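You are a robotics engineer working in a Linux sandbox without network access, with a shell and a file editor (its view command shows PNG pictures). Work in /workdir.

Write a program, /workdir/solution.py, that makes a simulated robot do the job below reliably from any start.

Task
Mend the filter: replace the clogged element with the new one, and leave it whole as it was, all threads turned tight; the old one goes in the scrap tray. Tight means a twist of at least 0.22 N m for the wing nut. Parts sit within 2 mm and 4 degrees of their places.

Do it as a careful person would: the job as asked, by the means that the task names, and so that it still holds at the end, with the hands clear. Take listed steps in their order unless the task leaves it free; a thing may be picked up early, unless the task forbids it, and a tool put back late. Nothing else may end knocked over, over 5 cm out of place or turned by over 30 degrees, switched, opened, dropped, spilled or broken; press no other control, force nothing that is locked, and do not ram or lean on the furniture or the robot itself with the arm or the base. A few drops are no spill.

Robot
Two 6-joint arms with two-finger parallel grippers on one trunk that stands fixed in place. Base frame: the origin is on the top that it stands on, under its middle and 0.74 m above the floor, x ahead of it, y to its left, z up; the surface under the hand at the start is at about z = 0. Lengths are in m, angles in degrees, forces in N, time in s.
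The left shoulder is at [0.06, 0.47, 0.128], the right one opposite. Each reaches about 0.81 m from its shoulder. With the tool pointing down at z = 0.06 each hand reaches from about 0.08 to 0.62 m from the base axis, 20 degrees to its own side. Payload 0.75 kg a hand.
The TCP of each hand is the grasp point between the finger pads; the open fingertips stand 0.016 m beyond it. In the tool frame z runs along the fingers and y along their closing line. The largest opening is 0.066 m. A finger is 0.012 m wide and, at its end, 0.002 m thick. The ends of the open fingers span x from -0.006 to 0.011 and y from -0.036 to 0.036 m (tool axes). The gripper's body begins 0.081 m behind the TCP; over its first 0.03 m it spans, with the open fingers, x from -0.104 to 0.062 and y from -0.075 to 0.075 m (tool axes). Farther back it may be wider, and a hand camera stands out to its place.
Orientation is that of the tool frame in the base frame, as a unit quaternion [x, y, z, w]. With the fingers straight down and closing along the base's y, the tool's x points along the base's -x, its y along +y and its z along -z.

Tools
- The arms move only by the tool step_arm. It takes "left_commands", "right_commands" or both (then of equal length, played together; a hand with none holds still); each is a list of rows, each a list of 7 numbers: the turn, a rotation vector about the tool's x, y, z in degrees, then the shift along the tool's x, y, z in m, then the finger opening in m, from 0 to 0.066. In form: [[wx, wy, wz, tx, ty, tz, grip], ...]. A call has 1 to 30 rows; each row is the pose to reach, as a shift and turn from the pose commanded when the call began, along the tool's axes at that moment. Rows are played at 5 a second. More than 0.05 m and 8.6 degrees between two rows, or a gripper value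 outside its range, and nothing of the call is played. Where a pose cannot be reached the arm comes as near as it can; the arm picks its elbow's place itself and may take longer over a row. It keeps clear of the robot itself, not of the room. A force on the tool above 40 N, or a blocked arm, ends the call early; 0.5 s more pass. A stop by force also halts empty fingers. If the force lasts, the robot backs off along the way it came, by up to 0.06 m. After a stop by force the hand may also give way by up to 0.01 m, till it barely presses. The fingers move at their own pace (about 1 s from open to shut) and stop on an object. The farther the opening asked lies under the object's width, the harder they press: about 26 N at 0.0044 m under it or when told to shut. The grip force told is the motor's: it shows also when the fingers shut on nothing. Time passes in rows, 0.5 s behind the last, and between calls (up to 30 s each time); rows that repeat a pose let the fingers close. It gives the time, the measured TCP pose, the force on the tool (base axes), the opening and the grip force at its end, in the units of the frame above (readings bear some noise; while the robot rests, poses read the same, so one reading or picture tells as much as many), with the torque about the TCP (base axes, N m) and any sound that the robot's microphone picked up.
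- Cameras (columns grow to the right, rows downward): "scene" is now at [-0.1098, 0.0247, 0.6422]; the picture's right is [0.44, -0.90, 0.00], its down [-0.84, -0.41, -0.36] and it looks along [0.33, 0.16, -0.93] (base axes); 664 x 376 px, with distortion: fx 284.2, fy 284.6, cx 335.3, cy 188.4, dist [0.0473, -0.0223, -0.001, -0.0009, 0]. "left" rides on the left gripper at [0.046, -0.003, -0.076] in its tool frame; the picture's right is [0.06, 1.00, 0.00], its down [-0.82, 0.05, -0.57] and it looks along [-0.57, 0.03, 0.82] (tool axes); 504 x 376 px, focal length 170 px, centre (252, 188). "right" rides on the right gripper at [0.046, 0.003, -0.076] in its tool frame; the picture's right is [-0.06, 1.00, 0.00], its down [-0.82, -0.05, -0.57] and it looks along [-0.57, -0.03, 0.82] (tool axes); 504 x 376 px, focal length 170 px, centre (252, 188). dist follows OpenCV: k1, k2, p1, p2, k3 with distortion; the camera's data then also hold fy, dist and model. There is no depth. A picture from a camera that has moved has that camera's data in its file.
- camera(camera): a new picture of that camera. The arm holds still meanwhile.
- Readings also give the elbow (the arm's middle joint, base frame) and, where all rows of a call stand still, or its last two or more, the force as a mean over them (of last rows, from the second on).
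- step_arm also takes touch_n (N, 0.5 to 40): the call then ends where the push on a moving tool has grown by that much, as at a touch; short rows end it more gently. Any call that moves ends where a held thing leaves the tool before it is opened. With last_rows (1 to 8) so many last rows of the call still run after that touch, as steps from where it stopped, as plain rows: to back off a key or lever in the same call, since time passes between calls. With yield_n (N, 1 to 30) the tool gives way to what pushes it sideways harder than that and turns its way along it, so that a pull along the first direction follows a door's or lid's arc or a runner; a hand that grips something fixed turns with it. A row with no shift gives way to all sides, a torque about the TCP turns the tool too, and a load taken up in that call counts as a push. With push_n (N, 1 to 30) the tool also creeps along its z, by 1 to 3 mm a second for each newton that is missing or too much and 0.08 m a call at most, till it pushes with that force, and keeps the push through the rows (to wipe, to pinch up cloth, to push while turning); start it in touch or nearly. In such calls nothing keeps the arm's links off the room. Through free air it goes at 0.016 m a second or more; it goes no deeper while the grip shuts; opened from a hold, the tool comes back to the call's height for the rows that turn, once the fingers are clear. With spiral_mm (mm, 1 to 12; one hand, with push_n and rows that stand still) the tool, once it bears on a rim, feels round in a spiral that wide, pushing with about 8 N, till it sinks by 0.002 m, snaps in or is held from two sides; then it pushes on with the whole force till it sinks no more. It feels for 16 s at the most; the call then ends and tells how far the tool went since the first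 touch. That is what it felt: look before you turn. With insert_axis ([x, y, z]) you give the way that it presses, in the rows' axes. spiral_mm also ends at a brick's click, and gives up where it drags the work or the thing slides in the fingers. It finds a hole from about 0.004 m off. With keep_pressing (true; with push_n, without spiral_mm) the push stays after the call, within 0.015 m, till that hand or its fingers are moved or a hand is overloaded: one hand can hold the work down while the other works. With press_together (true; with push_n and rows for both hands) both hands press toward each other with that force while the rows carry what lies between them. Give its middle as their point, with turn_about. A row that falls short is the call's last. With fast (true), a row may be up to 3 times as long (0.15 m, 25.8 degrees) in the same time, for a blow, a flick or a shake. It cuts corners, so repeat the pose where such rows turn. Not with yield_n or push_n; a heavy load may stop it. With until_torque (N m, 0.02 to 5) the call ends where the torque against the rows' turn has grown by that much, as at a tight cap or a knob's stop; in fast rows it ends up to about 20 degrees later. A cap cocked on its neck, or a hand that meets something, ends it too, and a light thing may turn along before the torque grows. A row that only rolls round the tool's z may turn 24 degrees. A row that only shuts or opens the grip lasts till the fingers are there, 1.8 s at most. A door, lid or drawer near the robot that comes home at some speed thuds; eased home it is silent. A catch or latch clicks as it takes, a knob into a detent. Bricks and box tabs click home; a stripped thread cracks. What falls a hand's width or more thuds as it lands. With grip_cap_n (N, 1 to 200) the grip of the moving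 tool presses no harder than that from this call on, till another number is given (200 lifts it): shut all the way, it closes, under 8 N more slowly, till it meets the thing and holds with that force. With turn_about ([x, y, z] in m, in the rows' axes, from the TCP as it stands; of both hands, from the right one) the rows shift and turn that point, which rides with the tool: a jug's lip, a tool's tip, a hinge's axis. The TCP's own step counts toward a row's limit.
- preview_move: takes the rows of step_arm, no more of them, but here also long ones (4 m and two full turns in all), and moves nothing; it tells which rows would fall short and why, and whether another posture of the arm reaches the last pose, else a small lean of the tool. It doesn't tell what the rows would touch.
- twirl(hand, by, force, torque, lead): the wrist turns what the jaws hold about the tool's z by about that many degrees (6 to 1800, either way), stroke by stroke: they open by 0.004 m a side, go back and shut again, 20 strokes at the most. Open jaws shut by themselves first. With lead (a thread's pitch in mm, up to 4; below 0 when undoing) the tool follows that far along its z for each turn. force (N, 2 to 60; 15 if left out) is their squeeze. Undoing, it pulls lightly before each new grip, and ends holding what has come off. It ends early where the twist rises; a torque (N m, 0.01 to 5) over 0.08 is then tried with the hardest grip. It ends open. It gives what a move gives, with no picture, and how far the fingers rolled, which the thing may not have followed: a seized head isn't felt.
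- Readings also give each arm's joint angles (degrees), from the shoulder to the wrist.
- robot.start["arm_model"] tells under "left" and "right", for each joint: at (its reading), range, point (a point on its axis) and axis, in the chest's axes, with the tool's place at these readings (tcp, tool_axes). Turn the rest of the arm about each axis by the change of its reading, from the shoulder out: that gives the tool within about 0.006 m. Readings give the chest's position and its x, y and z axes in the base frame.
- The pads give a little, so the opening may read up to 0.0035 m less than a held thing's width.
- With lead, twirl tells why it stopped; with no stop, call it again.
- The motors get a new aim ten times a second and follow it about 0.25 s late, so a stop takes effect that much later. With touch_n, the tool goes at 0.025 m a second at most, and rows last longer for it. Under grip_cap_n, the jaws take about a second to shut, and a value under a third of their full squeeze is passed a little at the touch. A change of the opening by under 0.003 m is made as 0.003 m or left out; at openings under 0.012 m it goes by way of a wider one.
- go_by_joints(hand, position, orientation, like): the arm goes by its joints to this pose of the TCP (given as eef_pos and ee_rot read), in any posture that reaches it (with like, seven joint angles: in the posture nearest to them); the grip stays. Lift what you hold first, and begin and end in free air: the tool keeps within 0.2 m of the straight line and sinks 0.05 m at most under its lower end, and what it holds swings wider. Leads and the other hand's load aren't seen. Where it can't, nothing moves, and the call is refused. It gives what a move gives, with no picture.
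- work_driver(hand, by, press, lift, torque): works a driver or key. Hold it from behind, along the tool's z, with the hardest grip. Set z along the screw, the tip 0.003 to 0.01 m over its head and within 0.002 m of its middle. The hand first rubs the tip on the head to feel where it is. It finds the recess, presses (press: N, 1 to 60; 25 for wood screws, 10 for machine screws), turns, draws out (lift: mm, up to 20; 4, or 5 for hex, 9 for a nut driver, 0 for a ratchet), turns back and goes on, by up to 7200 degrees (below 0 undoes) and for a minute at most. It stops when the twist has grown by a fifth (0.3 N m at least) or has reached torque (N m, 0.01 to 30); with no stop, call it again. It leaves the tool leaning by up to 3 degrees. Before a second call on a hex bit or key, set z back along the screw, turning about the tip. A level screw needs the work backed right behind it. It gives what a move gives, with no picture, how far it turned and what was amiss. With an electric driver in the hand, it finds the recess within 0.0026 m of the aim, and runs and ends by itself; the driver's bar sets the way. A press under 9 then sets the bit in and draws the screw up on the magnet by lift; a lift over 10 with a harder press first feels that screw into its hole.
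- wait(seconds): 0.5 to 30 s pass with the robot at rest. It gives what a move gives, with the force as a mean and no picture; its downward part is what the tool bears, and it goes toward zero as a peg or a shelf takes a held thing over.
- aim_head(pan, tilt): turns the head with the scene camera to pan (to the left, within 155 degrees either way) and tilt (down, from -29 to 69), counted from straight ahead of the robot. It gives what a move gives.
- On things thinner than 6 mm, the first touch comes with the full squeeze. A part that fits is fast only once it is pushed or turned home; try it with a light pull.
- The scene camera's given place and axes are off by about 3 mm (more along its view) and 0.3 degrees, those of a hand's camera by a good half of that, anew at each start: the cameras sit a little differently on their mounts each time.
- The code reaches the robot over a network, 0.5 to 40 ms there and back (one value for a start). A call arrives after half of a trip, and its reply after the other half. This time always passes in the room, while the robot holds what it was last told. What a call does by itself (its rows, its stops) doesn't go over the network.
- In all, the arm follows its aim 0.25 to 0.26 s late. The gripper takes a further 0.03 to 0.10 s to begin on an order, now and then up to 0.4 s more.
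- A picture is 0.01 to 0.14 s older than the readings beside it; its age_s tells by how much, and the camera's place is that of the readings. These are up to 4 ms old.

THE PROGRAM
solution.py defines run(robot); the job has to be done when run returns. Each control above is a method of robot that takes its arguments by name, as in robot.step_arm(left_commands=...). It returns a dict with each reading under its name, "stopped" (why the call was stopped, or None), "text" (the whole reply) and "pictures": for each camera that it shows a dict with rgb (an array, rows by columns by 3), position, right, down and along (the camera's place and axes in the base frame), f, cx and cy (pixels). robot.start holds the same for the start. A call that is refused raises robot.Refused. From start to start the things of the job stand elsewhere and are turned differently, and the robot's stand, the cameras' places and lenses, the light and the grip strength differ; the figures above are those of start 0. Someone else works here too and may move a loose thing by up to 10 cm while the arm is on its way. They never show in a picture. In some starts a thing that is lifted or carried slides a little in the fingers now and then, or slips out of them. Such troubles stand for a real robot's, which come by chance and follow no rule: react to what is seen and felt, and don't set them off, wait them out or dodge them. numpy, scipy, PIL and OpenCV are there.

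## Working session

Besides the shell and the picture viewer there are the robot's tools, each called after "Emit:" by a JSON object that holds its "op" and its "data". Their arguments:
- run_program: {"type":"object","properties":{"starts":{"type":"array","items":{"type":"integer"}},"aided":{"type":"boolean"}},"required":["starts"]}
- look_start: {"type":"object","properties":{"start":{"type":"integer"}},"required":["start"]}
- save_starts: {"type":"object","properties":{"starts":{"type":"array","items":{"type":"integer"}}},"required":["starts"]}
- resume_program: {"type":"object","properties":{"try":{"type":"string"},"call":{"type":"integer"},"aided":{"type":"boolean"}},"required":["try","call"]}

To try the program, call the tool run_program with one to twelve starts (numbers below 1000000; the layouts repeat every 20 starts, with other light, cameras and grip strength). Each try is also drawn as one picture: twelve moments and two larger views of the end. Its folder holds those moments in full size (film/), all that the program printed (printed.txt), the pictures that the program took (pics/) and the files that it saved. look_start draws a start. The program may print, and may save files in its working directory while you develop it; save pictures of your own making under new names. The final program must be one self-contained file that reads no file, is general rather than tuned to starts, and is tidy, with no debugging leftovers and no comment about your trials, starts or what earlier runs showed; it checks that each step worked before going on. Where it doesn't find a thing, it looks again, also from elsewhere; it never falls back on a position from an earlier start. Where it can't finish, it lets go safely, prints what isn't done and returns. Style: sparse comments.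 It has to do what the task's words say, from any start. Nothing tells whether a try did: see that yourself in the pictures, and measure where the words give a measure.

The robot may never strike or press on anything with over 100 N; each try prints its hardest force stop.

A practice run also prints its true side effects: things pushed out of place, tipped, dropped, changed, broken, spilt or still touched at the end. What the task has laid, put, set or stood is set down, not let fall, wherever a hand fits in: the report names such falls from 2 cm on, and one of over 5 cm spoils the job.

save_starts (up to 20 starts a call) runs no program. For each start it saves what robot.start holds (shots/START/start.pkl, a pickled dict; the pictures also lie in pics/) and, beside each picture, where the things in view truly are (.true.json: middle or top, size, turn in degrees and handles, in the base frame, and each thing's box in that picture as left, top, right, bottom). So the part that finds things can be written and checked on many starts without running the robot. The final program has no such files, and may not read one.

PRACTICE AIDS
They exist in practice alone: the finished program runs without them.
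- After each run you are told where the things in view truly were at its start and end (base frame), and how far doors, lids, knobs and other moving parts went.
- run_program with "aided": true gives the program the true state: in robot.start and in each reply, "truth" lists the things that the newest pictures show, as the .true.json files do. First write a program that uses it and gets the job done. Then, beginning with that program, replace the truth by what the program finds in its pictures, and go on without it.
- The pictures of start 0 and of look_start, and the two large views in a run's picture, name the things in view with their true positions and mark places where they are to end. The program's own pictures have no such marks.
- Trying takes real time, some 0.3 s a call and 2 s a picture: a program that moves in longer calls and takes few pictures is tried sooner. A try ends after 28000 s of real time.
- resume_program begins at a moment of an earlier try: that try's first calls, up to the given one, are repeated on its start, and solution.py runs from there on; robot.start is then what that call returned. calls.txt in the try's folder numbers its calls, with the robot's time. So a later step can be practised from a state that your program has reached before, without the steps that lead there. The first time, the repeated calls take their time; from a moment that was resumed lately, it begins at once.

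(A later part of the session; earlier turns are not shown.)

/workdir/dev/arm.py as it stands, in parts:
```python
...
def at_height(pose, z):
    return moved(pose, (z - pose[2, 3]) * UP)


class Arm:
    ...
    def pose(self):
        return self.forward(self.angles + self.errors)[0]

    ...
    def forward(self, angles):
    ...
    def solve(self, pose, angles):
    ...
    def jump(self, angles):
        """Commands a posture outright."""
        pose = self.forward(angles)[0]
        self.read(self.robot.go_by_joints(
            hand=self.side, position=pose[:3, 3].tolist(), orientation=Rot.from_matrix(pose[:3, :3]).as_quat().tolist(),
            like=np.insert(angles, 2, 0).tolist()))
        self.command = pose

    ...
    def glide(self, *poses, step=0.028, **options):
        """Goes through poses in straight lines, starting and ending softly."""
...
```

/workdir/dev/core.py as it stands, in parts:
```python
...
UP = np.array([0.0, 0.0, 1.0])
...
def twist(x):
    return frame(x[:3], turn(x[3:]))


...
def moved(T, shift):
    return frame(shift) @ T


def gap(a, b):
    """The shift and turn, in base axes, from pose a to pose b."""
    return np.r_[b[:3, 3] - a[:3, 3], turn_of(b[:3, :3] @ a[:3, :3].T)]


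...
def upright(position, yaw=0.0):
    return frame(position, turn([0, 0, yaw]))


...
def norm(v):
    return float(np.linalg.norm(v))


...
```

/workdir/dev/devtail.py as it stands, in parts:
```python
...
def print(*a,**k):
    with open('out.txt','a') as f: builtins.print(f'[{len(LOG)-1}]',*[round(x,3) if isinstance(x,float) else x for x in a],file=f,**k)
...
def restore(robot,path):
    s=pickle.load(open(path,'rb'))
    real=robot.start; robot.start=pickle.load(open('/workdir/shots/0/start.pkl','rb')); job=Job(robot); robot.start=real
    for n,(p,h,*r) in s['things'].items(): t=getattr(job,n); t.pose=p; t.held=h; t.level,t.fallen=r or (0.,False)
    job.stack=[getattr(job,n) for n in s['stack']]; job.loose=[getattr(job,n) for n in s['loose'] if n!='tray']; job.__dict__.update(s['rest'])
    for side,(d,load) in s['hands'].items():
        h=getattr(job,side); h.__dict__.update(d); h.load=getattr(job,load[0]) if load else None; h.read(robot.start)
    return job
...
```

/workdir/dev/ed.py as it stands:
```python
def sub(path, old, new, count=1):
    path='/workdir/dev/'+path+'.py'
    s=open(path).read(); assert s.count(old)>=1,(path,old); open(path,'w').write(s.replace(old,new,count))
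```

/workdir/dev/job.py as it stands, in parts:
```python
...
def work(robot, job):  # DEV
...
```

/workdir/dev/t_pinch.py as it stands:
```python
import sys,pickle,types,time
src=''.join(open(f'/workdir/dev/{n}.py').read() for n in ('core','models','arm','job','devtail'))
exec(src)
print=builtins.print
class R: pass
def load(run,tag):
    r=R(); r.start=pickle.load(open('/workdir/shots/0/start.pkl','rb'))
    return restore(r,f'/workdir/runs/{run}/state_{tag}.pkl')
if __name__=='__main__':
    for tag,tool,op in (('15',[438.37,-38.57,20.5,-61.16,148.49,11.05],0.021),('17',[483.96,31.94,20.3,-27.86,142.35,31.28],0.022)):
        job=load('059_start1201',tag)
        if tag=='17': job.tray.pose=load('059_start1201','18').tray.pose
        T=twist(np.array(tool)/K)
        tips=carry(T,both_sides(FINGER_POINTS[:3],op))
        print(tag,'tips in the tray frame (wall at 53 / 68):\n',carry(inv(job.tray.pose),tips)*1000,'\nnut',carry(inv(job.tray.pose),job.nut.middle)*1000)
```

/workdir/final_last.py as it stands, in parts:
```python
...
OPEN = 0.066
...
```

```bash
cd /workdir && python3 - <<'EOF'
import pickle,numpy as np
np.set_printoptions(precision=3,suppress=True,linewidth=200)
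L=pickle.load(open('runs/067_start1313/log.pkl','rb'))
for i in range(447,len(L)):
    n,o=L[i]
    if 'right_eef_pos' in o:
        print(i,n,o['right_eef_pos'],o['right_joint angles'],o['right_ft_force'],o['right_gripper_width'],o['stopped'],len(o['args'].get('right_commands',[])),np.array(o['args'].get('right_commands',[[0]])[-1]),[l for l in o['text'].split('\n') if 'reach' in l])
    else: print(i,n)
EOF
```

```text
447 step_arm [0.3131, -0.0212, 0.1719] [60.9, 35.1, 0.0, 48.6, -0.8, 97.5, -134.8] [8.4, 13.7, 2.2] 0.064 None 30 [ -62.176    3.624 -167.407    0.018   -0.018    0.039    0.066] []
448 step_arm [0.3118, -0.0224, 0.1186] [61.0, 34.3, 0.0, 60.3, -0.9, 86.4, -134.9] [0.9, 2.2, 2.7] 0.064 None 4 [-0.961 -0.97  -0.109 -0.    -0.001  0.065  0.066] []
449 camera
450 step_arm [0.3136, -0.0169, 0.1063] [61.3, 31.2, 0.0, 68.1, -1.4, 75.9, -136.9] [3.5, 5.2, 23.4] 0.065 None 6 [ 0.654  0.675 -1.976 -0.006  0.003  0.045  0.066] []
451 step_arm [0.3135, -0.0168, 0.106] [61.4, 31.4, 0.0, 67.9, -1.6, 76.1, -136.8] [2.4, 6.6, 28.0] 0.0651 None 6 [-0.541 -0.71   1.079  0.001  0.003  0.006  0.066] []
452 step_arm [0.3135, -0.0168, 0.1059] [61.4, 31.4, 0.0, 67.9, -1.6, 76.1, -136.8] [2.9, 7.5, 27.9] 0.0651 None 1 [0.    0.    0.    0.    0.    0.    0.066] []
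453 step_arm [0.3136, -0.0168, 0.1059] [61.4, 31.4, 0.0, 67.9, -1.6, 76.1, -136.8] [2.3, 7.0, 28.1] 0.0651 None 1 [0.    0.    0.    0.    0.    0.    0.066] []
454 step_arm [0.3136, -0.0167, 0.1058] [61.3, 31.4, 0.0, 67.9, -1.6, 76.1, -136.8] [3.2, 6.1, 26.7] 0.065 None 1 [0.    0.    0.    0.    0.    0.    0.066] []
455 step_arm [0.3136, -0.0167, 0.1058] [61.3, 31.4, 0.0, 67.9, -1.6, 76.1, -136.8] [2.7, 6.3, 27.1] 0.065 None 1 [0.    0.    0.    0.    0.    0.    0.066] []
456 step_arm [0.3136, -0.0167, 0.1058] [61.3, 31.4, 0.0, 67.9, -1.6, 76.1, -136.8] [2.5, 7.0, 26.5] 0.065 None 1 [0.    0.    0.    0.    0.    0.    0.066] []
```

```bash
cd /workdir && ./py - <<'EOF'
from ed import sub
sub('arm','''        lead, aims = self.solve(self.command, self.angles)[0] - self.angles, []
''','''        lead = self.solve(self.command, self.angles)[0] - self.angles
        # Where the arm has been held back, the command first returns to it.
        aims = list(self.angles + np.linspace(lead, 0, int(np.abs(lead).max() / 2) + 1)[1:-1])
''')
EOF
cat > dev/e24.py <<'EOF'
def main(robot):
    job=restore(robot,'/workdir/runs/063_start1313/state_15t.pkl')
    job.nut.pose=upright([0.312,-0.21,0],134); job.cover.pose=upright([*job.right.pose[:2,3],0.02],0)
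    R=job.right; R.grip=OPEN; R.jump(R.angles+R.lag.mean(0))
    print([p.name for p in job.stack],[p.name for p in job.loose],R.pose[:3,3],job.filter.spot,job.old.spot,job.tray.spot)
    work(robot,job)
EOF
./mk e24
cat > dev/t_ease.py <<'EOF'
from t_pinch import *
job=load('063_start1313','15t'); R=job.right
class Rob:
    def step_arm(s,right_commands,**k):
        P=[np.eye(4)]+[twist(np.r_[r[3:6],r[:3]]) for r in right_commands]
        print([ (round(norm(gap(a,b)[:3])*1000),round(norm(gap(a,b)[3:]),1)) for a,b in zip(P,P[1:])]); raise StopIteration
R.robot=Rob(); R.angles=np.array([61.3,31.4,67.9,-1.6,76.1,-136.8])
for d in (0.0,0.02,0.035,0.045,0.052,0.09):
    R.command=moved(R.forward(R.angles)[0],-d*UP)
    try: R.glide(at_height(R.pose,0.2))
    except StopIteration: pass
EOF
cd dev && python3 t_ease.py
```

```text
[(27, 2.4), (13, 0.1), (20, 0.0), (20, 0.0), (9, 1.2), (13, 0.0), (7, 0.0), (0, 0.0)]
[(47, 2.4), (13, 0.1), (20, 0.0), (20, 0.0), (9, 1.2), (13, 0.0), (7, 0.0), (0, 0.0)]
[(17, 0.0), (41, 2.1), (16, 0.3), (20, 0.0), (20, 0.0), (9, 1.2), (13, 0.0), (7, 0.0), (0, 0.0)]
[(15, 0.0), (15, 0.0), (34, 1.5), (21, 0.9), (20, 0.0), (20, 0.0), (9, 1.2), (13, 0.0), (7, 0.0), (0, 0.0)]
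[(13, 0.0), (13, 0.0), (13, 0.0), (29, 1.2), (24, 1.2), (20, 0.0), (20, 0.0), (9, 1.2), (13, 0.0), (7, 0.0), (0, 0.0)]
[(15, 0.0), (15, 0.0), (15, 0.0), (15, 0.0), (15, 0.0), (31, 1.5), (24, 0.9), (20, 0.1), (20, 0.0), (9, 1.2), (13, 0.0), (7, 0.0), (0, 0.0)]
```

Emit:
{"op": "resume_program", "data": {"try": "062_start1313", "call": 204}}

```text
start 1313: the program ran to its end; ended at 604 s after 144 calls; force stops 0; side effects: none; picture: runs/069_start1313/film.png
truly, at the start (base frame, m): new element middle [0.235, 0.067, 0.028], turned 117.0 degrees; filter cover middle [0.31, -0.07, 0.067], turned -90.0 degrees; wing nut middle [0.31, -0.07, 0.116], turned -90.0 degrees; scrap tray top [0.249, 0.207, 0.004], turned -104.0 degrees; scrap tray middle [0.249, 0.207, 0.015], turned -104.0 degrees; gauging probe middle [0.22, 0.42, 0.066], turned -90.0 degrees; filter leaflet middle [0.517, -0.103, 0.133], turned -81.0 degrees; probe slide middle [0.359, 0.482, 0.079], slid to 0.0 (shut 0.0, open 0.042); swing arm middle [0.373, 0.497, 0.08], turned to 80.0 degrees (shut 0.0, open 80.0)
truly, at the end (base frame, m): filter cover middle [0.31, -0.069, 0.067], turned -160.0 degrees; wing nut middle [0.31, -0.07, 0.116], turned -74.0 degrees; clogged element middle [0.251, 0.213, 0.032], turned -99.0 degrees; scrap tray top [0.249, 0.207, 0.004], turned -104.0 degrees; gauging probe middle [0.22, 0.42, 0.066], turned -90.0 degrees; probe slide middle [0.359, 0.482, 0.079], slid to 0.0 (shut 0.0, open 0.042); swing arm middle [0.373, 0.497, 0.08], turned to 80.0 degrees (shut 0.0, open 80.0); probe leaflet middle [0.569, 0.59, 0.133], turned -90.0 degrees; scrap tray middle [0.249, 0.207, 0.015], turned -104.0 degrees; copper test workpiece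 middle [0.31, 0.78, 0.008], turned -90.0 degrees
truly, parts that move: probe slide slides from 0 (shut) to 42 (open) mm: 0 at the start, 0 to 0 on the way, 0 at the end; swing arm turns from 0 (shut) to 80 (open) degrees: 80 at the start, 80 to 80 on the way, 80 at the end
```

```bash
cd /workdir && cp final_062.py solution.py; for d in 069_start1313; do echo "=== $d"; head -1 runs/$d/out.txt; W=170 ./o $d "Trouble|seen|search|park|draw|stop|sound|Trace|Error|mended|Not done" | grep -v "as much as\|survey" | tail -42; done
```

```text
=== 069_start1313
[1] ['new element', 'collar'] ['wing nut', 'clogged element'] [ 0.17 -0.11  0.21] [ 0.31 -0.07  0.  ] [0.25 0.21 0.  ] [0.25 0.21 0.  ]
[3] search cover [(0.667, 0.789, (0.0), ([ 57.85, -103.08, 27.38, 69.89, 67.07, 67.79])), (0.336, 0.581, (0.099), ([356.62, -19.4 , 128.37, 84.58, -40.91, -40.13]))]
[6] seen cover 0.71 0.68 [-2.28 -0.3 0. ] [ 55.62 -103.12 31.25 72.61 69.16 65.99]
[8] seen cover 0.68 0.71 [0.02 0.75 0. ] [ 133.53 -105.75 30.94 68.15 -70.91 -70.85]
[12] park cover [ 0.17 -0.05 0. ] -210.0 20.0 89.986
[25] seen cover 0.69 0.54 [ 27.08 -17.39 0. ] [199.53 -66.56 -0.08 -0.16 0.14 -0. ]
[28] seen cover 0.87 0.84 [-1.58 0.35 0. ] [198.31 -66.93 -2.03 -1.2 -0.39 -0. ]
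[30] seen cover 0.81 0.77 [-0.1 0.73 0. ] [198.29 -66.4 -0.68 -1.51 -0.51 -0. ]
[47] seen wing nut 0.82 1.0 [-0.16 2.34 0. ] [ 311.84 -207.66 -0.31 0. -0.06 133.39]
[49] seen wing nut 0.81 0.89 [0.22 0.25 0. ] [ 312.06 -207.4 0.02 -0.03 -0.11 133.91]
[123] stop: row 23 : the torque grew by the amount asked; the commanded pose is now the measured one
[131] stop: row 8 : the torque grew by the amount asked; the commanded pose is now the measured one
[144] The filter is mended and the clogged element is in the scrap tray.
```

```bash
cd /workdir && ls && cat mkfinal && grep -n "def follow" -A48 dev/arm.py
```

```text
__pycache__
dev
final_047.py
final_052.py
final_062.py
final_last.py
last
m0.png
m1.png
m2.png
mk
mkfinal
o
pics
py
rep
runs
shots
solution.py
start0
truth.txt
z1.png
#!/bin/bash
cd /workdir; cat dev/core.py dev/models.py dev/arm.py dev/job.py | grep -v "# DEV" > solution.py; python3 -m py_compile solution.py; cp solution.py final_last.py
149:    def follow(self, way, hold=1, free=True, **options):
150-        """Goes along a list of joint readings. In free air it also learns the joints' lag."""
151-        way = np.array([self.angles, *way])
152-        lead = self.solve(self.command, self.angles)[0] - self.angles
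153-        # Where the arm has been held back, the command first returns to it.
154-        aims = list(self.angles + np.linspace(lead, 0, int(np.abs(lead).max() / 2) + 1)[1:-1])
155-        for before, after in zip(way, way[1:]):
156-            lead = np.clip(lead + 12 * (after - before), *self.lag)
157-            aims.append(after + lead)
158-        poses = [self.forward(aim)[0] for aim in aims]
159-        stopped = self.play(poses + poses[-1:] * hold, **options)
160-        if free and not stopped and np.abs(way[-1] - self.angles).max() < 2:
161-            went = self.angles - way[max(0, len(way) - 5)]
162-            short = np.clip(way[-1] - self.angles, -0.4, 0.4)
163-            pulled = np.array([(lead == self.lag[0]) & (went < -0.15), (lead == self.lag[1]) & (went > 0.15)])
164-            lag = self.lag + short * (0.4 * pulled + 0.35 * pulled.any(0))
165-            self.lag = np.sort(np.clip(lag, LAG - LAG_PLAY, LAG + LAG_PLAY), axis=0)
166-        return stopped
167-
168-    def glide(self, *poses, step=0.028, **options):
169-        """Goes through poses in straight lines, starting and ending softly."""
170-        start, angles, legs = self.pose, self.angles, []
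171-        for pose in poses:
172-            end = self.posture(pose)
173-            if end is None:
174-                raise Stuck(f"the {self.side} arm can't reach {pose[:3, 3].round(2)}", self, pose)
175-            rough = self.sense * ((end - angles)[0] - (end - angles)[5])
176-            spin = rough + wrapped(yaw_of(pose) - yaw_of(start) - rough)
177-            miss = gap(start, frame(pose[:3, 3], turn([0, 0, -spin]) @ pose[:3, :3]))
178-            legs.append((start, miss, spin, max(norm(miss[:3]) / step, np.hypot(spin, norm(miss[3:])) / 7, 0.01)))
179-            start, angles = pose, end
180-        marks = np.cumsum([0] + [leg[3] for leg in legs])
181-        count = int(np.ceil(marks[-1])) + 2
182-        speeds = np.minimum(np.minimum(np.arange(count) + 1, count - np.arange(count)), 3)
183-        speeds = np.insert(speeds, count // 2, speeds.max())
184-        way, angles = [], self.angles + self.errors
185-        for t in np.interp(np.cumsum(speeds) / speeds.sum() * marks[-1], marks, np.arange(len(marks))):
186-            k = min(int(t), len(legs) - 1)
187-            (start, miss, spin, _), t = legs[k], t - k
188-            pose = frame(start[:3, 3] + t * miss[:3], turn([0, 0, t * spin]) @ turn(t * miss[3:]) @ start[:3, :3])
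189-            angles = self.solve(pose, angles)[0]
190-            way.append(angles - self.errors)
191-        return self.follow(way, **options)
192-
193-    def way_up(self, pose):
194-        """Leads from a pose to the full travelling height, drawing the arm in where it is stretched."""
195-        if pose[2, 3] > HIGH:
196-            return []
197-        inward = unit((self.shoulder - pose[:3, 3]) * [1, 1, 0])
```

```bash
cd /workdir && sed -n 1,148p dev/arm.py
```

```text
# Arms

OPEN = 0.066
HIGH = 0.21
ROLL_LIMIT = 168
JOINTS = [0, 1, 3, 4, 5, 6]
# Least and greatest elbow angle, greatest forearm roll, least wrist pitch and least distance from the trunk's axis.
EASY, UTMOST = (24, 148, 72, 25, 0.1), (18, 156, 80, 14, 0.07)
# How far each joint's command must lead it to move it backward and forward, and how much that can vary.
LAG = np.array([[-0.3, -1.3, -1.0, -0.1, -0.15, -0.25], [0.3, -0.5, -0.1, 0.1, 0.1, 0.25]])
LAG_PLAY = np.array([0.35, 0.7, 0.5, 0.35, 0.35, 0.4])
FINGER_POINTS = np.array([[-3, 3, 16], [7, 3, 16], [0, 9, 0], [-18, 15, -25], [16, 21, -25], [-28, 12, -51], [25, 25, -44], [25, 44, -50], [-30, 44, -55]])
BODY_POINTS = np.array([[x, y, -81] for x in (-33, 0, 33) for y in (0, 25, 50, 76)] + [[40, 13, -64], [64, 13, -68]]
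                       + [[x, y, z] for x, z in ((-60, -85), (-82, -81), (-104, -81), (-128, -115)) for y in (0, 26)]
                       + [[x, 25, z] for x in (-45, 45) for z in (-115, -150, -185, -220)])
TIPS = FINGER_POINTS[:2] * MM


def both_sides(points, opening=0.0):
    half = points * MM + [0, opening / 2, 0]
    return np.vstack([half, half * [1, -1, 1]])


def opening_for(width):
    return min(width + 0.024, OPEN)


def pointing_down(position, yaw, pitch=0.0):
    """A tool pose; with pitch the fingers lean toward the yaw's direction."""
    return frame(position, turn([0, 0, yaw]) @ turn([0, -pitch, 0]) @ np.diag([-1.0, 1.0, -1.0]))


def yaw_of(tool):
    return heading(tool[:, 1]) - 90


def at_height(pose, z):
    return moved(pose, (z - pose[2, 3]) * UP)


class Arm:
    """One arm. Its poses are true ones: the joints' zero errors and their friction are allowed for."""

    def __init__(self, robot, side):
        self.robot, self.side = robot, side
        start = robot.start
        model = start["arm_model"][side]
        chest = frame(start["chest position"], np.array(start["chest axes"]).T)
        self.home_angles = np.array(model["at"])[JOINTS]
        self.limits = np.array(model["range"])[JOINTS]
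        self.pivots = carry(chest, np.array(model["point"])[JOINTS])
        self.axes = unit(np.array(model["axis"])[JOINTS] @ chest[:3, :3].T)
        self.home_pose = chest @ frame(model["tcp"], Rot.from_matrix(np.array(model["tool_axes"]).T).as_matrix())
        self.shoulder = self.pivots[1]
        self.sense = np.sign(self.axes[0, 2])
        self.errors = np.zeros(6)
        self.lag = LAG
        self.grip = OPEN
        self.read(start)
        self.command = self.forward(self.angles)[0]

    def read(self, reply):
        side = self.side
        pose = frame(reply[side + "_eef_pos"], Rot.from_quat(reply[side + "_ee_rot"]).as_matrix())
        self.angles = self.solve(pose, np.array(reply[side + "_joint angles"])[JOINTS])[0]
        self.opening = reply[side + "_gripper_width"]
        self.force, self.torque = np.array(reply[side + "_ft_force"]), np.array(reply[side + "_ft_torque"])
        self.reply = reply

    @property
    def pose(self):
        return self.forward(self.angles + self.errors)[0]

    def hulls(self):
        """Bodies that hold the upper arm, the forearm and the hand."""
        joints = [joint + 0.045 * CUBE for joint in (self.shoulder, self.reply[self.side + "_elbow"], carry(self.pose, -0.2 * UP))]
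        hand = carry(self.pose, np.vstack([both_sides(BODY_POINTS), both_sides(FINGER_POINTS, self.opening)]))
        return [np.vstack(joints[:2]), np.vstack(joints[1:]), hand]

    def forward(self, angles):
        T, axes, pivots = np.eye(4), [], []
        for R, axis, pivot in zip(turn(self.axes * (angles - self.home_angles)[:, None]), self.axes, self.pivots):
            axes.append(T[:3, :3] @ axis)
            pivots.append(carry(T, pivot))
            T = T @ frame(pivot - R @ pivot, R)
        T = T @ self.home_pose
        return T, np.hstack([np.radians(np.cross(axes, T[:3, 3] - pivots)), axes]).T

    def solve(self, pose, angles):
        scale = np.array([300, 300, 300, 1, 1, 1])
        for _ in range(20):
            T, J = self.forward(angles)
            miss, J = gap(T, pose) * scale, J * scale[:, None]
            if norm(miss) < 0.005:
                return angles, True
            step = np.linalg.solve(J.T @ J + 0.002 * np.eye(6), J.T @ miss)
            angles = angles + step * min(1, 30 / np.abs(step).max())
        return angles, False

    def posture(self, pose, bounds=UTMOST):
        """The joint readings, elbow up and wrist unflipped, at which the tool has this pose; None if there are none."""
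        wrist = carry(pose, [0, 0, -0.2]) - self.shoulder
        straight, folded, rolled, pitched, apart = bounds
        if norm(wrist) > 0.66 or np.linalg.norm(self.shoulder[:2] + np.linspace(0, wrist[:2], 20), axis=1).min() < apart:
            return None
        bearing, yaw = self.sense * heading(wrist), self.sense * yaw_of(pose)
        angles, found = self.solve(pose, np.array([bearing, 10, 90, 0, 80, wrapped(bearing - yaw)]))
        angles = angles - self.errors
        angles[5] = wrapped(angles[5])
        fits = np.all((angles > self.limits[:, 0] + 2) & (angles < self.limits[:, 1] - 2))
        return angles if found and fits and straight < angles[2] < folded and abs(angles[3]) < rolled and angles[4] > pitched else None

    def ceiling(self, pose, least=0.11, choices=(EASY, UTMOST)):
        """This pose at the greatest travelling height that the arm reaches, or None."""
        for bounds, z in itertools.product(choices, np.arange(HIGH, least, -0.012)):
            if self.posture(at_height(pose, z), bounds) is not None:
                return at_height(pose, z)
        return None

    def reaches(self, pose):
        """Whether the arm gets to a pose from above, with room left for corrections."""
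        return self.posture(pose, EASY) is not None and self.ceiling(pose, 0.135, [EASY]) is not None

    def jump(self, angles):
        """Commands a posture outright."""
        pose = self.forward(angles)[0]
        self.read(self.robot.go_by_joints(
            hand=self.side, position=pose[:3, 3].tolist(), orientation=Rot.from_matrix(pose[:3, :3]).as_quat().tolist(),
            like=np.insert(angles, 2, 0).tolist()))
        self.command = pose

    def play(self, poses, **options):
        """Commands these poses one after another. Returns why the arm stopped early, if it did."""
        for first in range(0, len(poses), 30):
            part = poses[first:first + 30]
            rows = [np.r_[x[3:], x[:3], self.grip].tolist() for x in (untwist(inv(self.command) @ T) for T in part)]
            self.read(self.robot.step_arm(**{self.side + "_commands": rows}, **options))
            self.command = part[-1]
            stopped = self.reply["stopped"] or ("out of reach" if "out of reach" in self.reply["text"] else None)
            if stopped or "push_n" in options:
                # The robot has shifted the command by itself; this makes it known again, where the arm rests without pressing.
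                self.command = self.forward(self.angles)[0]
                self.jump(self.angles + self.lag.mean(0))
                return stopped
        return None
```

```bash
cd /workdir && sed -n 193,400p dev/arm.py
```

```text
    def way_up(self, pose):
        """Leads from a pose to the full travelling height, drawing the arm in where it is stretched."""
        if pose[2, 3] > HIGH:
            return []
        inward = unit((self.shoulder - pose[:3, 3]) * [1, 1, 0])
        tops = [self.ceiling(moved(pose, step * inward)) for step in (0, 0.02, 0.04)]
        if tops[0] is None:
            raise Stuck(f"the {self.side} arm has no way to {pose[:3, 3].round(2)}", self, pose)
        return tops[:1] if tops[0][2, 3] > HIGH - MM else [top for top in tops if top is not None]

    def travel(self, pose):
        """Goes up, across and down to a pose."""
        here, way = self.pose, [pose]
        if norm(gap(here, pose)[:2]) > 0.03 or norm(gap(here, pose)[3:]) > 25:
            way = self.way_up(here) + self.way_up(pose)[::-1] + way
        stopped = self.glide(*way)
        if not stopped and norm(gap(self.pose, pose)[:3]) > 0.008:
            stopped = self.glide(pose)
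        if stopped or norm(gap(self.pose, pose)[:2]) > 0.02 or not -0.02 < gap(self.pose, pose)[2] < 0.033:
            raise Stuck(f"the {self.side} arm was held up on its way", self, pose)

    def settle(self, pose, point=(0, 0, 0), within=1.3 * MM, within_z=4 * MM):
        """Brings a point of the tool over its place, the last millimetres with the wrist, which has little friction."""
        for _ in range(6):
            T, J = self.forward(self.angles + self.errors)
            miss = carry(pose, point) - carry(T, point)
            if norm(miss[:2]) > 4 * MM or abs(miss[2]) > within_z or norm(gap(T, pose)[3:]) > 1.5:
                self.glide(pose, free=False, touch_n=15)
            elif norm(miss[:2]) > within:
                lever = J[:2, 3:5] + np.radians(np.cross(J[3:, 3:5].T, T[:3, :3] @ point)).T[:2]
                step, aim = np.linalg.solve(lever, miss[:2]), self.solve(self.command, self.angles)[0]
                lead = np.sign(step) * np.maximum(np.sign(step) * (aim - self.angles)[3:5], 0.13)
                aim[3:5] = np.where(np.abs(step) > 0.06, self.angles[3:5] + 0.9 * step + lead, aim[3:5])
                self.play([self.forward(aim)[0]] * 3)
            else:
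                return
        miss = carry(pose, point) - carry(self.pose, point)
        if norm(miss[:2]) > within + 3.5 * MM or abs(miss[2]) > 6 * MM:
            raise Stuck(f"the {self.side} hand doesn't get to its place", self, pose)

    def roll(self, degrees, rise=0.0, speed=22.5, **options):
        """Turns the last joint while the tool rises or sinks."""
        marks = np.cumsum([min(speed, step) for step in (4, 7.5)] + [speed] * int(abs(degrees) / speed))
        shares = np.r_[marks[marks < abs(degrees)] / max(abs(degrees), 1e-6), 1]
        lift = self.solve(moved(self.pose, rise * UP), self.angles + self.errors)[0] - self.errors - self.angles
        way = [self.angles + min(1, (k + 1) / 2) * lift + [0, 0, 0, 0, 0, share * degrees] for k, share in enumerate(shares)]
        return self.follow(way, hold=0, free=False, **options)

    def leave_limits(self):
        inside = np.clip(self.angles, *(self.limits + [5, -5]).T)
        if norm(inside - self.angles):
            self.follow([inside], free=False)

        self.grip = min(opening, OPEN)
        self.play([self.command])


class Hand(Arm):
    """An arm with its camera and its load."""

    def __init__(self, robot, side):
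        self.load, self.span = None, OPEN
        super().__init__(robot, side)
        self.given_mount = inv(self.command) @ Picture(robot.start["pictures"][side]).camera
        self.mount = self.given_mount
        self.calibrated = False
        self.yaw = 90 if side == "right" else -90
        self.rest = pointing_down([self.shoulder[0] + 0.22, self.shoulder[1], 0.3], 0)

    def play(self, poses, **options):
        stopped = super().play(poses, **options)
        if self.load and (self.opening < self.span - 5 * MM or "left the tool" in (stopped or "")):
            part, self.load = self.load, None
            part.pose = self.pose @ part.held
            raise Trouble(f"the {part.name} slipped out of the fingers")
        return stopped

    def look(self):
        pic = Picture(self.robot.camera(camera=self.side)["pictures"][self.side])
        self.angles = pic.angles = self.solve(pic.camera @ inv(self.given_mount), self.angles)[0]
        self.place(pic)
        pic.clear[finger_mask(pic, pic.tool, self.opening)] = 0
        return pic

    def place(self, pic):
        pic.tool = self.forward(pic.angles + self.errors)[0]
        pic.camera = pic.tool @ self.mount

    def find_mount(self):
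        """Finds how the camera truly sits, from the open fingers in its picture."""
        pic = Picture(self.robot.camera(camera=self.side)["pictures"][self.side])
        pic.camera = np.eye(4)
        fingers, guess = finger_edges(self.opening), inv(self.given_mount)
        starts = [guess @ frame(np.array(shift) * MM) for shift in itertools.product((0, -3, 3), (0, -3, 3), (0, -4, 4, -8, 8))]
        fit = max((Fit(pic, lambda eye: fingers, guess, spread(1.5, 1.5, 2, 0.2, 0.2, 0.2), np.eye(4), start, (8, 6, 4, 3, 2, 1.5, 1, 1))
                   for start in starts), key=lambda fit: fit.share)
        print("mount", fit.share, untwist(inv(self.given_mount) @ inv(fit.pose)) * K)  # DEV
        if fit.share > 0.6:
            self.mount = inv(fit.pose)
        return fit.share > 0.6
```

```bash
cd /workdir && ./py - <<'EOF'
from ed import sub
sub('arm', "int(np.abs(lead).max() / 2) + 1", "int(np.abs(lead).max() / 1.5) + 1")
EOF
./mkfinal && cp solution.py final_070.py && wc solution.py && grep -c "DEV" solution.py; cat dev/job.py | grep -v "# DEV"  | sed -n 1,330p
```

```text
 1650 10051 81163 solution.py
0


# The job

ROD_TOP = 0.1165
THREAD_START = 0.113
THREAD_LEAD = 1.25 * MM
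OVER_ROD = ROD_TOP + 0.035
TIGHT = 0.5
NUT_OPENING = 0.058
SNUG = 0.013
TRAY_FLOOR = 0.004
TRAY_WALLS = [0.053, 0.068]
BLOCK_TOP = 0.025
YAWS = range(0, 360, 15)
PITCHES = (0, 15, 30, 40)
GRID = 5 * MM
GRID_CORNER = np.array([-0.1, -0.7])


class Job:
    def __init__(self, robot):
        self.robot = robot
        self.hands = self.right, self.left = Hand(robot, "right"), Hand(robot, "left")
        self.nut = Part("wing nut", 0.021, 0.020, nut_edges, BRASS, 0.25, 0.106, 0.007, 0.0165, NUT_FALLS, range(0, 180, 12))
        self.nut.hull = NUT_HULL
        self.cover = Cover("cover", 0.028, 0.078, cover_edges, ANY, 0.6, 0.028, 0.058, 0.0555, ([90, 0, 0], [180, 0, 0]))
        self.collar = Part("collar", 0.017, 0.010, collar_edges, BRASS, 0.45, 0.090, 0.007, 0.033)
        self.old = Part("clogged element", 0.021, 0.056, functools.partial(element_edges, kind=DARK), DARK, 0.4, 0.034, 0.040, 0.0395)
        self.new = Part("new element", 0.021, 0.056, functools.partial(element_edges, kind=BRASS), BRASS, 0.04, 0.034, 0.040, 0.0395)
        self.tray = Thing("scrap tray", 0.089, 0.03, tray_edges, RED, 0.5, range(0, 180, 12))
        self.filter = Thing("filter", 0.072, ROD_TOP, self.filter_edges, BLUE, 0.2, range(0, 180, 15))
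        self.order = [self.new, self.collar, self.cover, self.nut]
        self.stack = [self.old, self.collar, self.cover, self.nut]
        self.loose = [self.new]
        self.scene_shift = np.zeros(3)
        self.room = None
        self.failures = []
        self.scrapped = self.tight = self.unseated = self.regrip = False

    # Finding things

    def filter_edges(self, eye):
        curve = base_edges(eye)
        for radius, low, high in [(0.005, 0.03, ROD_TOP)] + [(p.radius + MM, p.seat + 2 * MM, p.seat + p.height) for p in self.stack]:
            curve = curve[~behind_can(curve[:, :3], eye, radius, low, high)]
        if self.cover in self.stack and not self.right.calibrated:
            cover = placed(cover_edges(eye - self.cover.seat * UP), frame(self.cover.seat * UP))
            curve = np.vstack([curve, cover[cover[:, 9] == ANY]])
        return curve

    def scene(self):
        pic = Picture(self.robot.camera(camera="scene")["pictures"]["scene"])
        pic.camera = moved(pic.camera, self.scene_shift)
        return pic

    def first_survey(self):
        for pan, tilt in ((0, 65), (0, 52), (-25, 58), (25, 58)):
            self.robot.aim_head(pan=pan, tilt=tilt)
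            pic = self.scene()
            fits = [self.filter.search(pic, places_around([0.28, -0.05], 0.4, 0.025), 0.025)]
            if fits[0] and fits[0].score > 0.35:
                centre = fits[0].pose[:3, 3]
                places = [place for place in places_around(centre, 0.45, 0.025) if place[0] < centre[0] + 0.2]
                fits += [thing.search(pic, places, 0.025) for thing in (self.tray, self.new)]
                if all(fit and fit.score > 0.35 for fit in fits):
                    break
        else:
            raise Trouble("the filter, the new element or the scrap tray is not to be seen")
        for thing, fit in zip((self.filter, self.tray, self.new), fits):
            thing.pose = upright([*fit.pose[:2, 3], 0], heading(fit.pose[:, 0]))
        self.map_room(pic, fits)

    def map_room(self, pic, fits):
        """Maps each bench point's distance from whatever is no part of the job."""
        known = np.any([pic.patch(fit.uv) for fit in fits], axis=0).astype(np.uint8)
        busy = pic.busy & (cv2.dilate(known, np.ones((15, 15), np.uint8)) == 0) | (pic.clear == 0)
        _, labels, stats, _ = cv2.connectedComponentsWithStats(busy.astype(np.uint8))
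        busy = (busy & (stats[labels, cv2.CC_STAT_AREA] > 70)).astype(np.uint8)
        x, y = np.mgrid[:160, :280] * GRID + GRID_CORNER[:, None, None]
        taken = pic.sample(cv2.dilate(busy, np.ones((2, 2), np.uint8)), pic.project(np.dstack([x, y, 0 * x])))
        fx, fy = self.filter.spot[:2]
        behind = np.argwhere((taken > 0) & (np.abs(x - fx - 0.13) < 0.07) & (np.abs(y - fy) < 0.14))
        if len(behind):
            # The filter hides the middle of what stands behind it.
            cv2.fillConvexPoly(taken, cv2.convexHull(behind[:, ::-1].astype(np.int32)), 1)
        taken = cv2.morphologyEx(taken, cv2.MORPH_CLOSE, cv2.getStructuringElement(cv2.MORPH_ELLIPSE, (21, 21)))
        self.room = GRID * (cv2.distanceTransform(1 - taken, cv2.DIST_L2, 5) - cv2.distanceTransform(taken, cv2.DIST_L2, 5))

    def room_at(self, points):
        cell = np.clip(np.round((points[..., :2] - GRID_CORNER) / GRID).astype(int), 0, np.array(self.room.shape) - 1)
        return self.room[cell[..., 0], cell[..., 1]]

    def places(self, centre, radius):
        return [place for place in places_around(centre, radius, 0.025) if self.room_at(place) > -0.02]

    def search_among(self, pic, thing, places):
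        """Searches for a thing among the others, which could be taken for it, as could the filter's brass ports."""
        hulls = [carry(part.pose, 1.05 * part.hull) for part in self.stack + self.loose if part is not thing]
        hulls += [carry(self.filter.pose, PORT * [1, side, 1]) for side in (1, -1)]
        taken = [(self.filter.spot, 0.04)] + [(part.spot, 0.022) for part in self.loose if thing not in (part, self.tray)]
        return thing.search(pic.without(hulls), places, 0.025, taken)

    def spot_thing(self, pic, thing):
        """Looks for a thing where it was, where faint edges will do, then round about."""
        near = thing.search(pic, [thing.spot], 0.014, least=0.15)
        if near and near.score > 0.6:
            return near
        fit = self.search_among(pic, thing, self.places(thing.spot, 0.13))
        return max((f for f in (near, fit) if f and f.score > 0.35), key=lambda f: f.score + 0.1 * (f is near), default=None)

    def survey(self):
        """Follows loose things that have been moved, unless an arm hides them or a hand has seen them from close by."""
        pic = self.scene().without(self.right.hulls() + self.left.hulls())
        for thing in [self.tray] + self.loose:
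            shown = pic.sample(pic.clear, pic.project(carry(thing.pose, thing.box(0.6 * thing.radius)))).all()
            fit = self.spot_thing(pic, thing) if shown and not thing.fallen and not thing.sighted else None
            if fit and fit.score > 0.45 and norm(gap(thing.pose, fit.pose)[:2]) > 0.015:
                thing.pose, thing.level = upright([*fit.pose[:2, 3], fit.level], heading(fit.pose[:, 0])), fit.level

    def views(self, spot):
        """Pictures of the bench round a spot, then from the head, then from round the filter."""
        hand, rod = self.right, self.filter.pose[:3, 3]
        for centre, back, turns in ((spot, 0.06, (0, 70, -70)), (None, 0, ()), (rod, -0.04, (90, 180, 270, 0)), (rod, 0.2, (90, 270, 20))):
            if centre is None:
                self.withdraw(hand)
                yield self.scene()
            for extra in turns:
                yaw = heading(centre - hand.shoulder) + extra
                tool = self.best_tool(hand, [pointing_down(centre + turn([0, 0, yaw]) @ [-back, 0, 0.19], yaw)])
                if tool is not None:
                    self.use(hand)
                    hand.travel(tool)
                    yield hand.look()

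    def find(self, part):
        """Finds a part that isn't where it should be: on the rod, or wherever it has come to lie."""
        hand, rod, last = self.right, self.filter.pose[:3, 3], part.middle * [1, 1, 0]
        hand.grip = OPEN
        for yaw in (hand.yaw, hand.yaw - 70) if norm(last - rod) < 0.06 else ():
            self.use(hand)
            hand.travel(pointing_down(rod + (OVER_ROD + 0.015) * UP, yaw))
            self.stack.append(part)
            if self.sight_top():
                return
        part.fallen = True
        top = [rod + (self.stack[-1].seat + self.stack[-1].height) * UP] if self.stack else []
        block = [rod + BLOCK_TOP * UP + [x, y, 0] for x in (-0.022, 0.022) for y in (-0.022, 0.022)]
        fits = []
        for count, pic in enumerate(self.views(last)):
            around = self.places(last, 0.15 if count == 0 else 0.3) + block
            found = self.search_among(pic, part, around), part.search(pic, top, 0.025)
            fits += [fit for fit in found if fit and fit.score > 0.4]
            if any(fit.score > 0.65 - 0.04 * count for fit in fits):
                break
        if not fits:
            raise Trouble(f"the {part.name} is not to be seen")
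        fit = max(fits, key=lambda fit: fit.score)
        part.pose, part.level = fit.pose, fit.level
        self.loose.append(part)

    def calibrate(self, hand):
        """Finds the arm's joint errors from views of the filter."""
        centre = self.filter.pose[:3, 3]
        bearing = heading(centre - hand.shoulder)
        back = max(0.0, norm((centre - hand.shoulder)[:2]) - 0.49)
        pics, mounted = [], False
        for along, across, z, yaw in ((0.11, -0.07, 0.2, 25), (0.1, 0.08, 0.19, -35), (0, 0, 0.19, -40), (0, 0, 0.17, 40)):
            pose = pointing_down(centre + turn([0, 0, bearing]) @ [-back - along, across, z], bearing + yaw * (0.3 if back else 1))
            hand.travel(pose)
            mounted = mounted or hand.find_mount()
            pics.append(hand.look())
        fixed = self.filter.pose
        deviation = np.r_[1.5, 1, 1, 3, 1.5, 2, np.array([5 * MM, 5 * MM, 1.5]) * (0.2 if self.right.calibrated else 1)]

        def filter_pose(x):
            return upright(fixed[:3, 3] + [x[6], x[7], 0], heading(fixed[:, 0]) + x[8])

        def misses(x):
            return np.concatenate([x / deviation] + [
                whiten @ untwist(inv(hand.forward(angles + x[:6])[0]) @ filter_pose(x) @ inv(seen)) for angles, seen, whiten in sights])

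        x = np.zeros(9)
        for reach in (0.035, 0.01, 0.004):
            sights = []
            for pic in pics:
                hand.place(pic)
                start = best_shift(pic, self.filter_edges, filter_pose(x), reach)[1]
                fit = Fit(pic, self.filter_edges, filter_pose(x), spread(8, 8, 8, 4, 4, 4), pic.tool, start, (4, 4, 3, 3, 2, 2, 1.5, 1.2, 1.2))
                if fit.share > 0.45:
                    covariance = fit.covariance + np.diag(spread(0.45, 0.45, 0.8, 0.35, 0.35, 0.35) ** 2)
                    sights.append((pic.angles, inv(pic.tool) @ fit.pose, np.linalg.inv(np.linalg.cholesky(covariance))))
            x = least_squares(misses, x, x_scale=deviation, loss="soft_l1", f_scale=2).x
            hand.errors = x[:6]
        if len(sights) < 2 or not mounted:
            raise Trouble(f"the {hand.side} hand's camera doesn't make out the filter")
        if hand is self.right:
            self.filter.pose = filter_pose(x)
            self.scene_shift = np.array([x[6], x[7], 0])
            for thing in (self.tray, self.new):
                thing.pose = moved(thing.pose, self.scene_shift)
            for part in self.stack:
                part.pose = moved(self.filter.pose, part.seat * UP)
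        hand.calibrated = True

    def sight_load(self, hand):
        """Takes a picture and measures how the load sits in the fingers. Returns the rest of the picture, and whether it could."""
        part, pic = hand.load, hand.look()
        guess, across = pic.tool @ part.held, pic.tool[:3, :2].T
        yaw = 12 if part is self.nut else 3 if part.fallen else 0.01
        firm = Fit(pic, part.model, guess, spread(1, 0.5, 0.7, 0.7, 0.8, yaw), pic.tool, best_shift(pic, part.model, guess, 0.002, across)[1])
        starts = [best_shift(pic, part.model, pic.tool @ twist([0, 0, z, 0, pitch, 0]) @ part.held, 0.008, across)
                  for z in (-0.004, 0, 0.005, 0.01) for pitch in range(-18, 19, 6)]
        slid = Fit(pic, part.model, guess, spread(5, 0.7, 5, 1.5, 8, 2 * yaw), pic.tool, max(starts, key=lambda start: start[0])[1])
        fit = slid if slid.share > firm.share + 0.08 else firm
        if fit.share > 0.3:
            part.held = inv(pic.tool) @ fit.pose
        return pic.without([carry(pic.tool @ part.held, 1.05 * part.hull)]), fit.share > 0.3

    def sight_top(self):
        """Sights the top part on the rod, at or above its seat. If it isn't there, it is lost."""
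        part, rod, pic = self.stack[-1], self.filter.pose, self.right.look()
        guesses = [rod @ upright((part.seat + rise) * UP, yaw) for rise in (0, 0.004, 0.008, 0.012) for yaw in part.yaws]
        score, start, guess = max([(*best_shift(pic, part.model, guess, 0.002), guess) for guess in guesses], key=lambda start: start[0])
        fit = Fit(pic, part.model, guess, spread(1.5, 1.5, 2, 0.5, 0.5, 10 if part is self.nut else 0.01), start=start)
        if fit.share < 0.4 or not part.looks_right(pic, fit):
            self.stack.pop()
            return False
        self.unseated = part is not self.nut and fit.pose[2, 3] > part.seat + 3.5 * MM
        part.pose = fit.pose if part is self.nut or self.unseated else at_height(fit.pose, part.seat)
        part.fallen = False
        return True

    def check_top(self):
        name = self.stack[-1].name
        if not self.sight_top():
            raise Trouble(f"the {name} isn't to be seen on the rod")

    # Choosing grips and places

    def obstacles(self, ignored):
        """Rounded upright boxes round everything known: frame, half length, half width, rounding and top."""
        base, tray = self.filter.pose, self.tray.pose
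        boxes = [(np.eye(4), 0, 0, 0.045, 1.0)] + [(frame(hand.shoulder), 0, 0, 0.1, 0.15) for hand in self.hands]
        boxes += [(base, 0.041, 0.051, 0.006, 0.007), (base, 0.036, 0.036, 0, 0.027), (base, 0.009, 0.056, 0, 0.027)]
        boxes += [(tray @ frame([TRAY_WALLS[0] * side, 0, 0]), 0, 0.066, 0.004, 0.03) for side in (1, -1)]
        boxes += [(tray @ frame([0, TRAY_WALLS[1] * side, 0]), 0.051, 0, 0.004, 0.03) for side in (1, -1)]
        if self.filter not in ignored:
            boxes.append((base, 0, 0, 0.004 if any(part.level > 0.05 for part in ignored) else 0.025, ROD_TOP))
            boxes += [(base, 0, 0, part.radius, part.seat + part.height - 3 * MM) for part in self.stack]
        for part in self.loose:
            if part not in ignored:
                hull = carry(part.pose, part.hull)
                boxes.append((frame(part.spot * [1, 1, 0]), 0, 0, np.linalg.norm((hull - part.spot)[:, :2], axis=1).max(), hull[:, 2].max()))
        return boxes

    def room_for(self, points, boxes):
        gaps = [self.room_at(points) + 0.3 * points[:, 2]]
        for pose, half_x, half_y, rounding, top in boxes:
            outside = np.abs(carry(inv(pose), points)[:, :2]) - [half_x, half_y]
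            beside = np.linalg.norm(np.maximum(outside, 0), axis=1) + np.minimum(outside.max(1), 0) - rounding
            gaps.append(np.maximum(beside, points[:, 2] - top))
        return np.concatenate(gaps).min()

    def in_tray(self, points, margin=0.0):
        return np.all(np.abs(carry(inv(self.tray.pose), points)[..., :2]) + margin < TRAY_WALLS, axis=-1)

    def clearance(self, tool, boxes, width):
        """How far the hand at this pose keeps from everything else, as it closes on this width."""
        body = carry(tool, both_sides(BODY_POINTS))
        fingers = [carry(tool, both_sides(FINGER_POINTS, opening)) for opening in (width, opening_for(width))]
        return min(self.room_for(np.vstack([body, *fingers]), boxes), 10 * (body[:, 2].min() - 0.01))

    def has_failed(self, hand, tool):
        misses = [gap(failure.pose, tool) for failure in self.failures if failure.hand is hand]
        return any(norm(miss[:2]) < 0.04 and norm(miss[3:]) < 25 for miss in misses)

    def best_tool(self, hand, tools, ignored=(), widths=None, costs=None, least=0.0015):
        """The best of these tool poses that is clear and in reach, from above too; None if there is none."""
        boxes, options = self.obstacles(ignored), []
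        for tool, width, cost in zip(tools, widths or itertools.repeat(OPEN), costs or itertools.repeat(0)):
            clearance = self.clearance(tool, boxes, width)
            leans = norm(tool[:2, 2]) > 0.14
            awkward = 1.5 * wrapped(heading(tool[:, 2]) - heading(tool[:3, 3] - hand.shoulder)) if leans else wrapped(yaw_of(tool) - hand.yaw)
            if clearance > least:
                options.append((cost + abs(awkward) / 90 - min(clearance, 0.025) / 0.01, tool))
        for _, tool in sorted(options, key=lambda option: option[0]):
            if not self.has_failed(hand, tool) and hand.reaches(tool):
                return tool
        return None

    def tool_at(self, hand, part, spot, pitch):
        """The best tool pose that holds a part standing on this spot."""
        tools = [part.gripped(frame(spot), yaw, pitch) for yaw in YAWS]
        return self.best_tool(hand, tools, [part], [part.width] * len(tools))

    def grasp(self, hand, part, pitch, ignored=(), near=None):
        """The grip on a loose part that comes nearest to holding it upright with this pitch."""
        if abs(part.pose[2, 2]) < 0.95:
            yaws = heading(part.pose[:, 2]) + np.array([0, 180])
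        else:
            yaws = heading(part.pose[:, 0]) + np.arange(0, 360, 90) if part is self.nut else YAWS
        tools = [part.gripped(part.pose, yaw, lean) for yaw in yaws for lean in (PITCHES if part.stands else range(-40, 51, 10))]
        holds = [inv(tool) @ part.pose for tool in tools]
        widths = [part.span(held) for held in holds]
        costs = [abs(part.lean(held) - pitch) / 4 + 9 * (width > part.width + 0.01) for held, width in zip(holds, widths)]
        if near is not None:
            costs = [cost + norm(gap(tool, near)[3:]) / 15 for cost, tool in zip(costs, tools)]
        return self.best_tool(hand, tools, [part, *ignored], widths, costs)

    def across_tray_wall(self, tool, part):
        tips = carry(tool, both_sides(FINGER_POINTS[:2], opening_for(part.span(inv(tool) @ part.pose) - SNUG)))
        return np.any(self.in_tray(tips) != self.in_tray(part.middle))

    def pinch(self, hand, part, near=None):
        """A grip of any kind, with the fingers barely open, on a part that lies too close to something."""
        banks = (0, -20, 20, -35, 35) if part.height > 0.03 else (0, -20, 20)
        tools = [part.gripped(part.pose, *attitude) for attitude in itertools.product(YAWS, (0, -20, 20, 35, 50), banks)]
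        tools = [tool for tool in tools if part.span(inv(tool) @ part.pose) < 0.06 and not self.across_tray_wall(tool, part)]
        widths = [part.span(inv(tool) @ part.pose) - SNUG for tool in tools]
        costs = [0 if near is None else norm(gap(tool, near)[3:]) / 30 for tool in tools]
        return self.best_tool(hand, tools, [part], widths, costs, least=-0.005)

    def way_out(self, hand, part):
        """The shift that best draws a pinched part clear."""
        boxes, hull, tool = self.obstacles([part]), carry(part.pose, part.hull), hand.pose

        def merit(shift):
            return sum((min(self.room_for(hull + share * shift, boxes), 0.05)
                        + 3 * min(self.clearance(moved(tool, share * shift), boxes, hand.opening - SNUG), 0)) / share for share in (0.2, 0.4, 0.7, 1))
```

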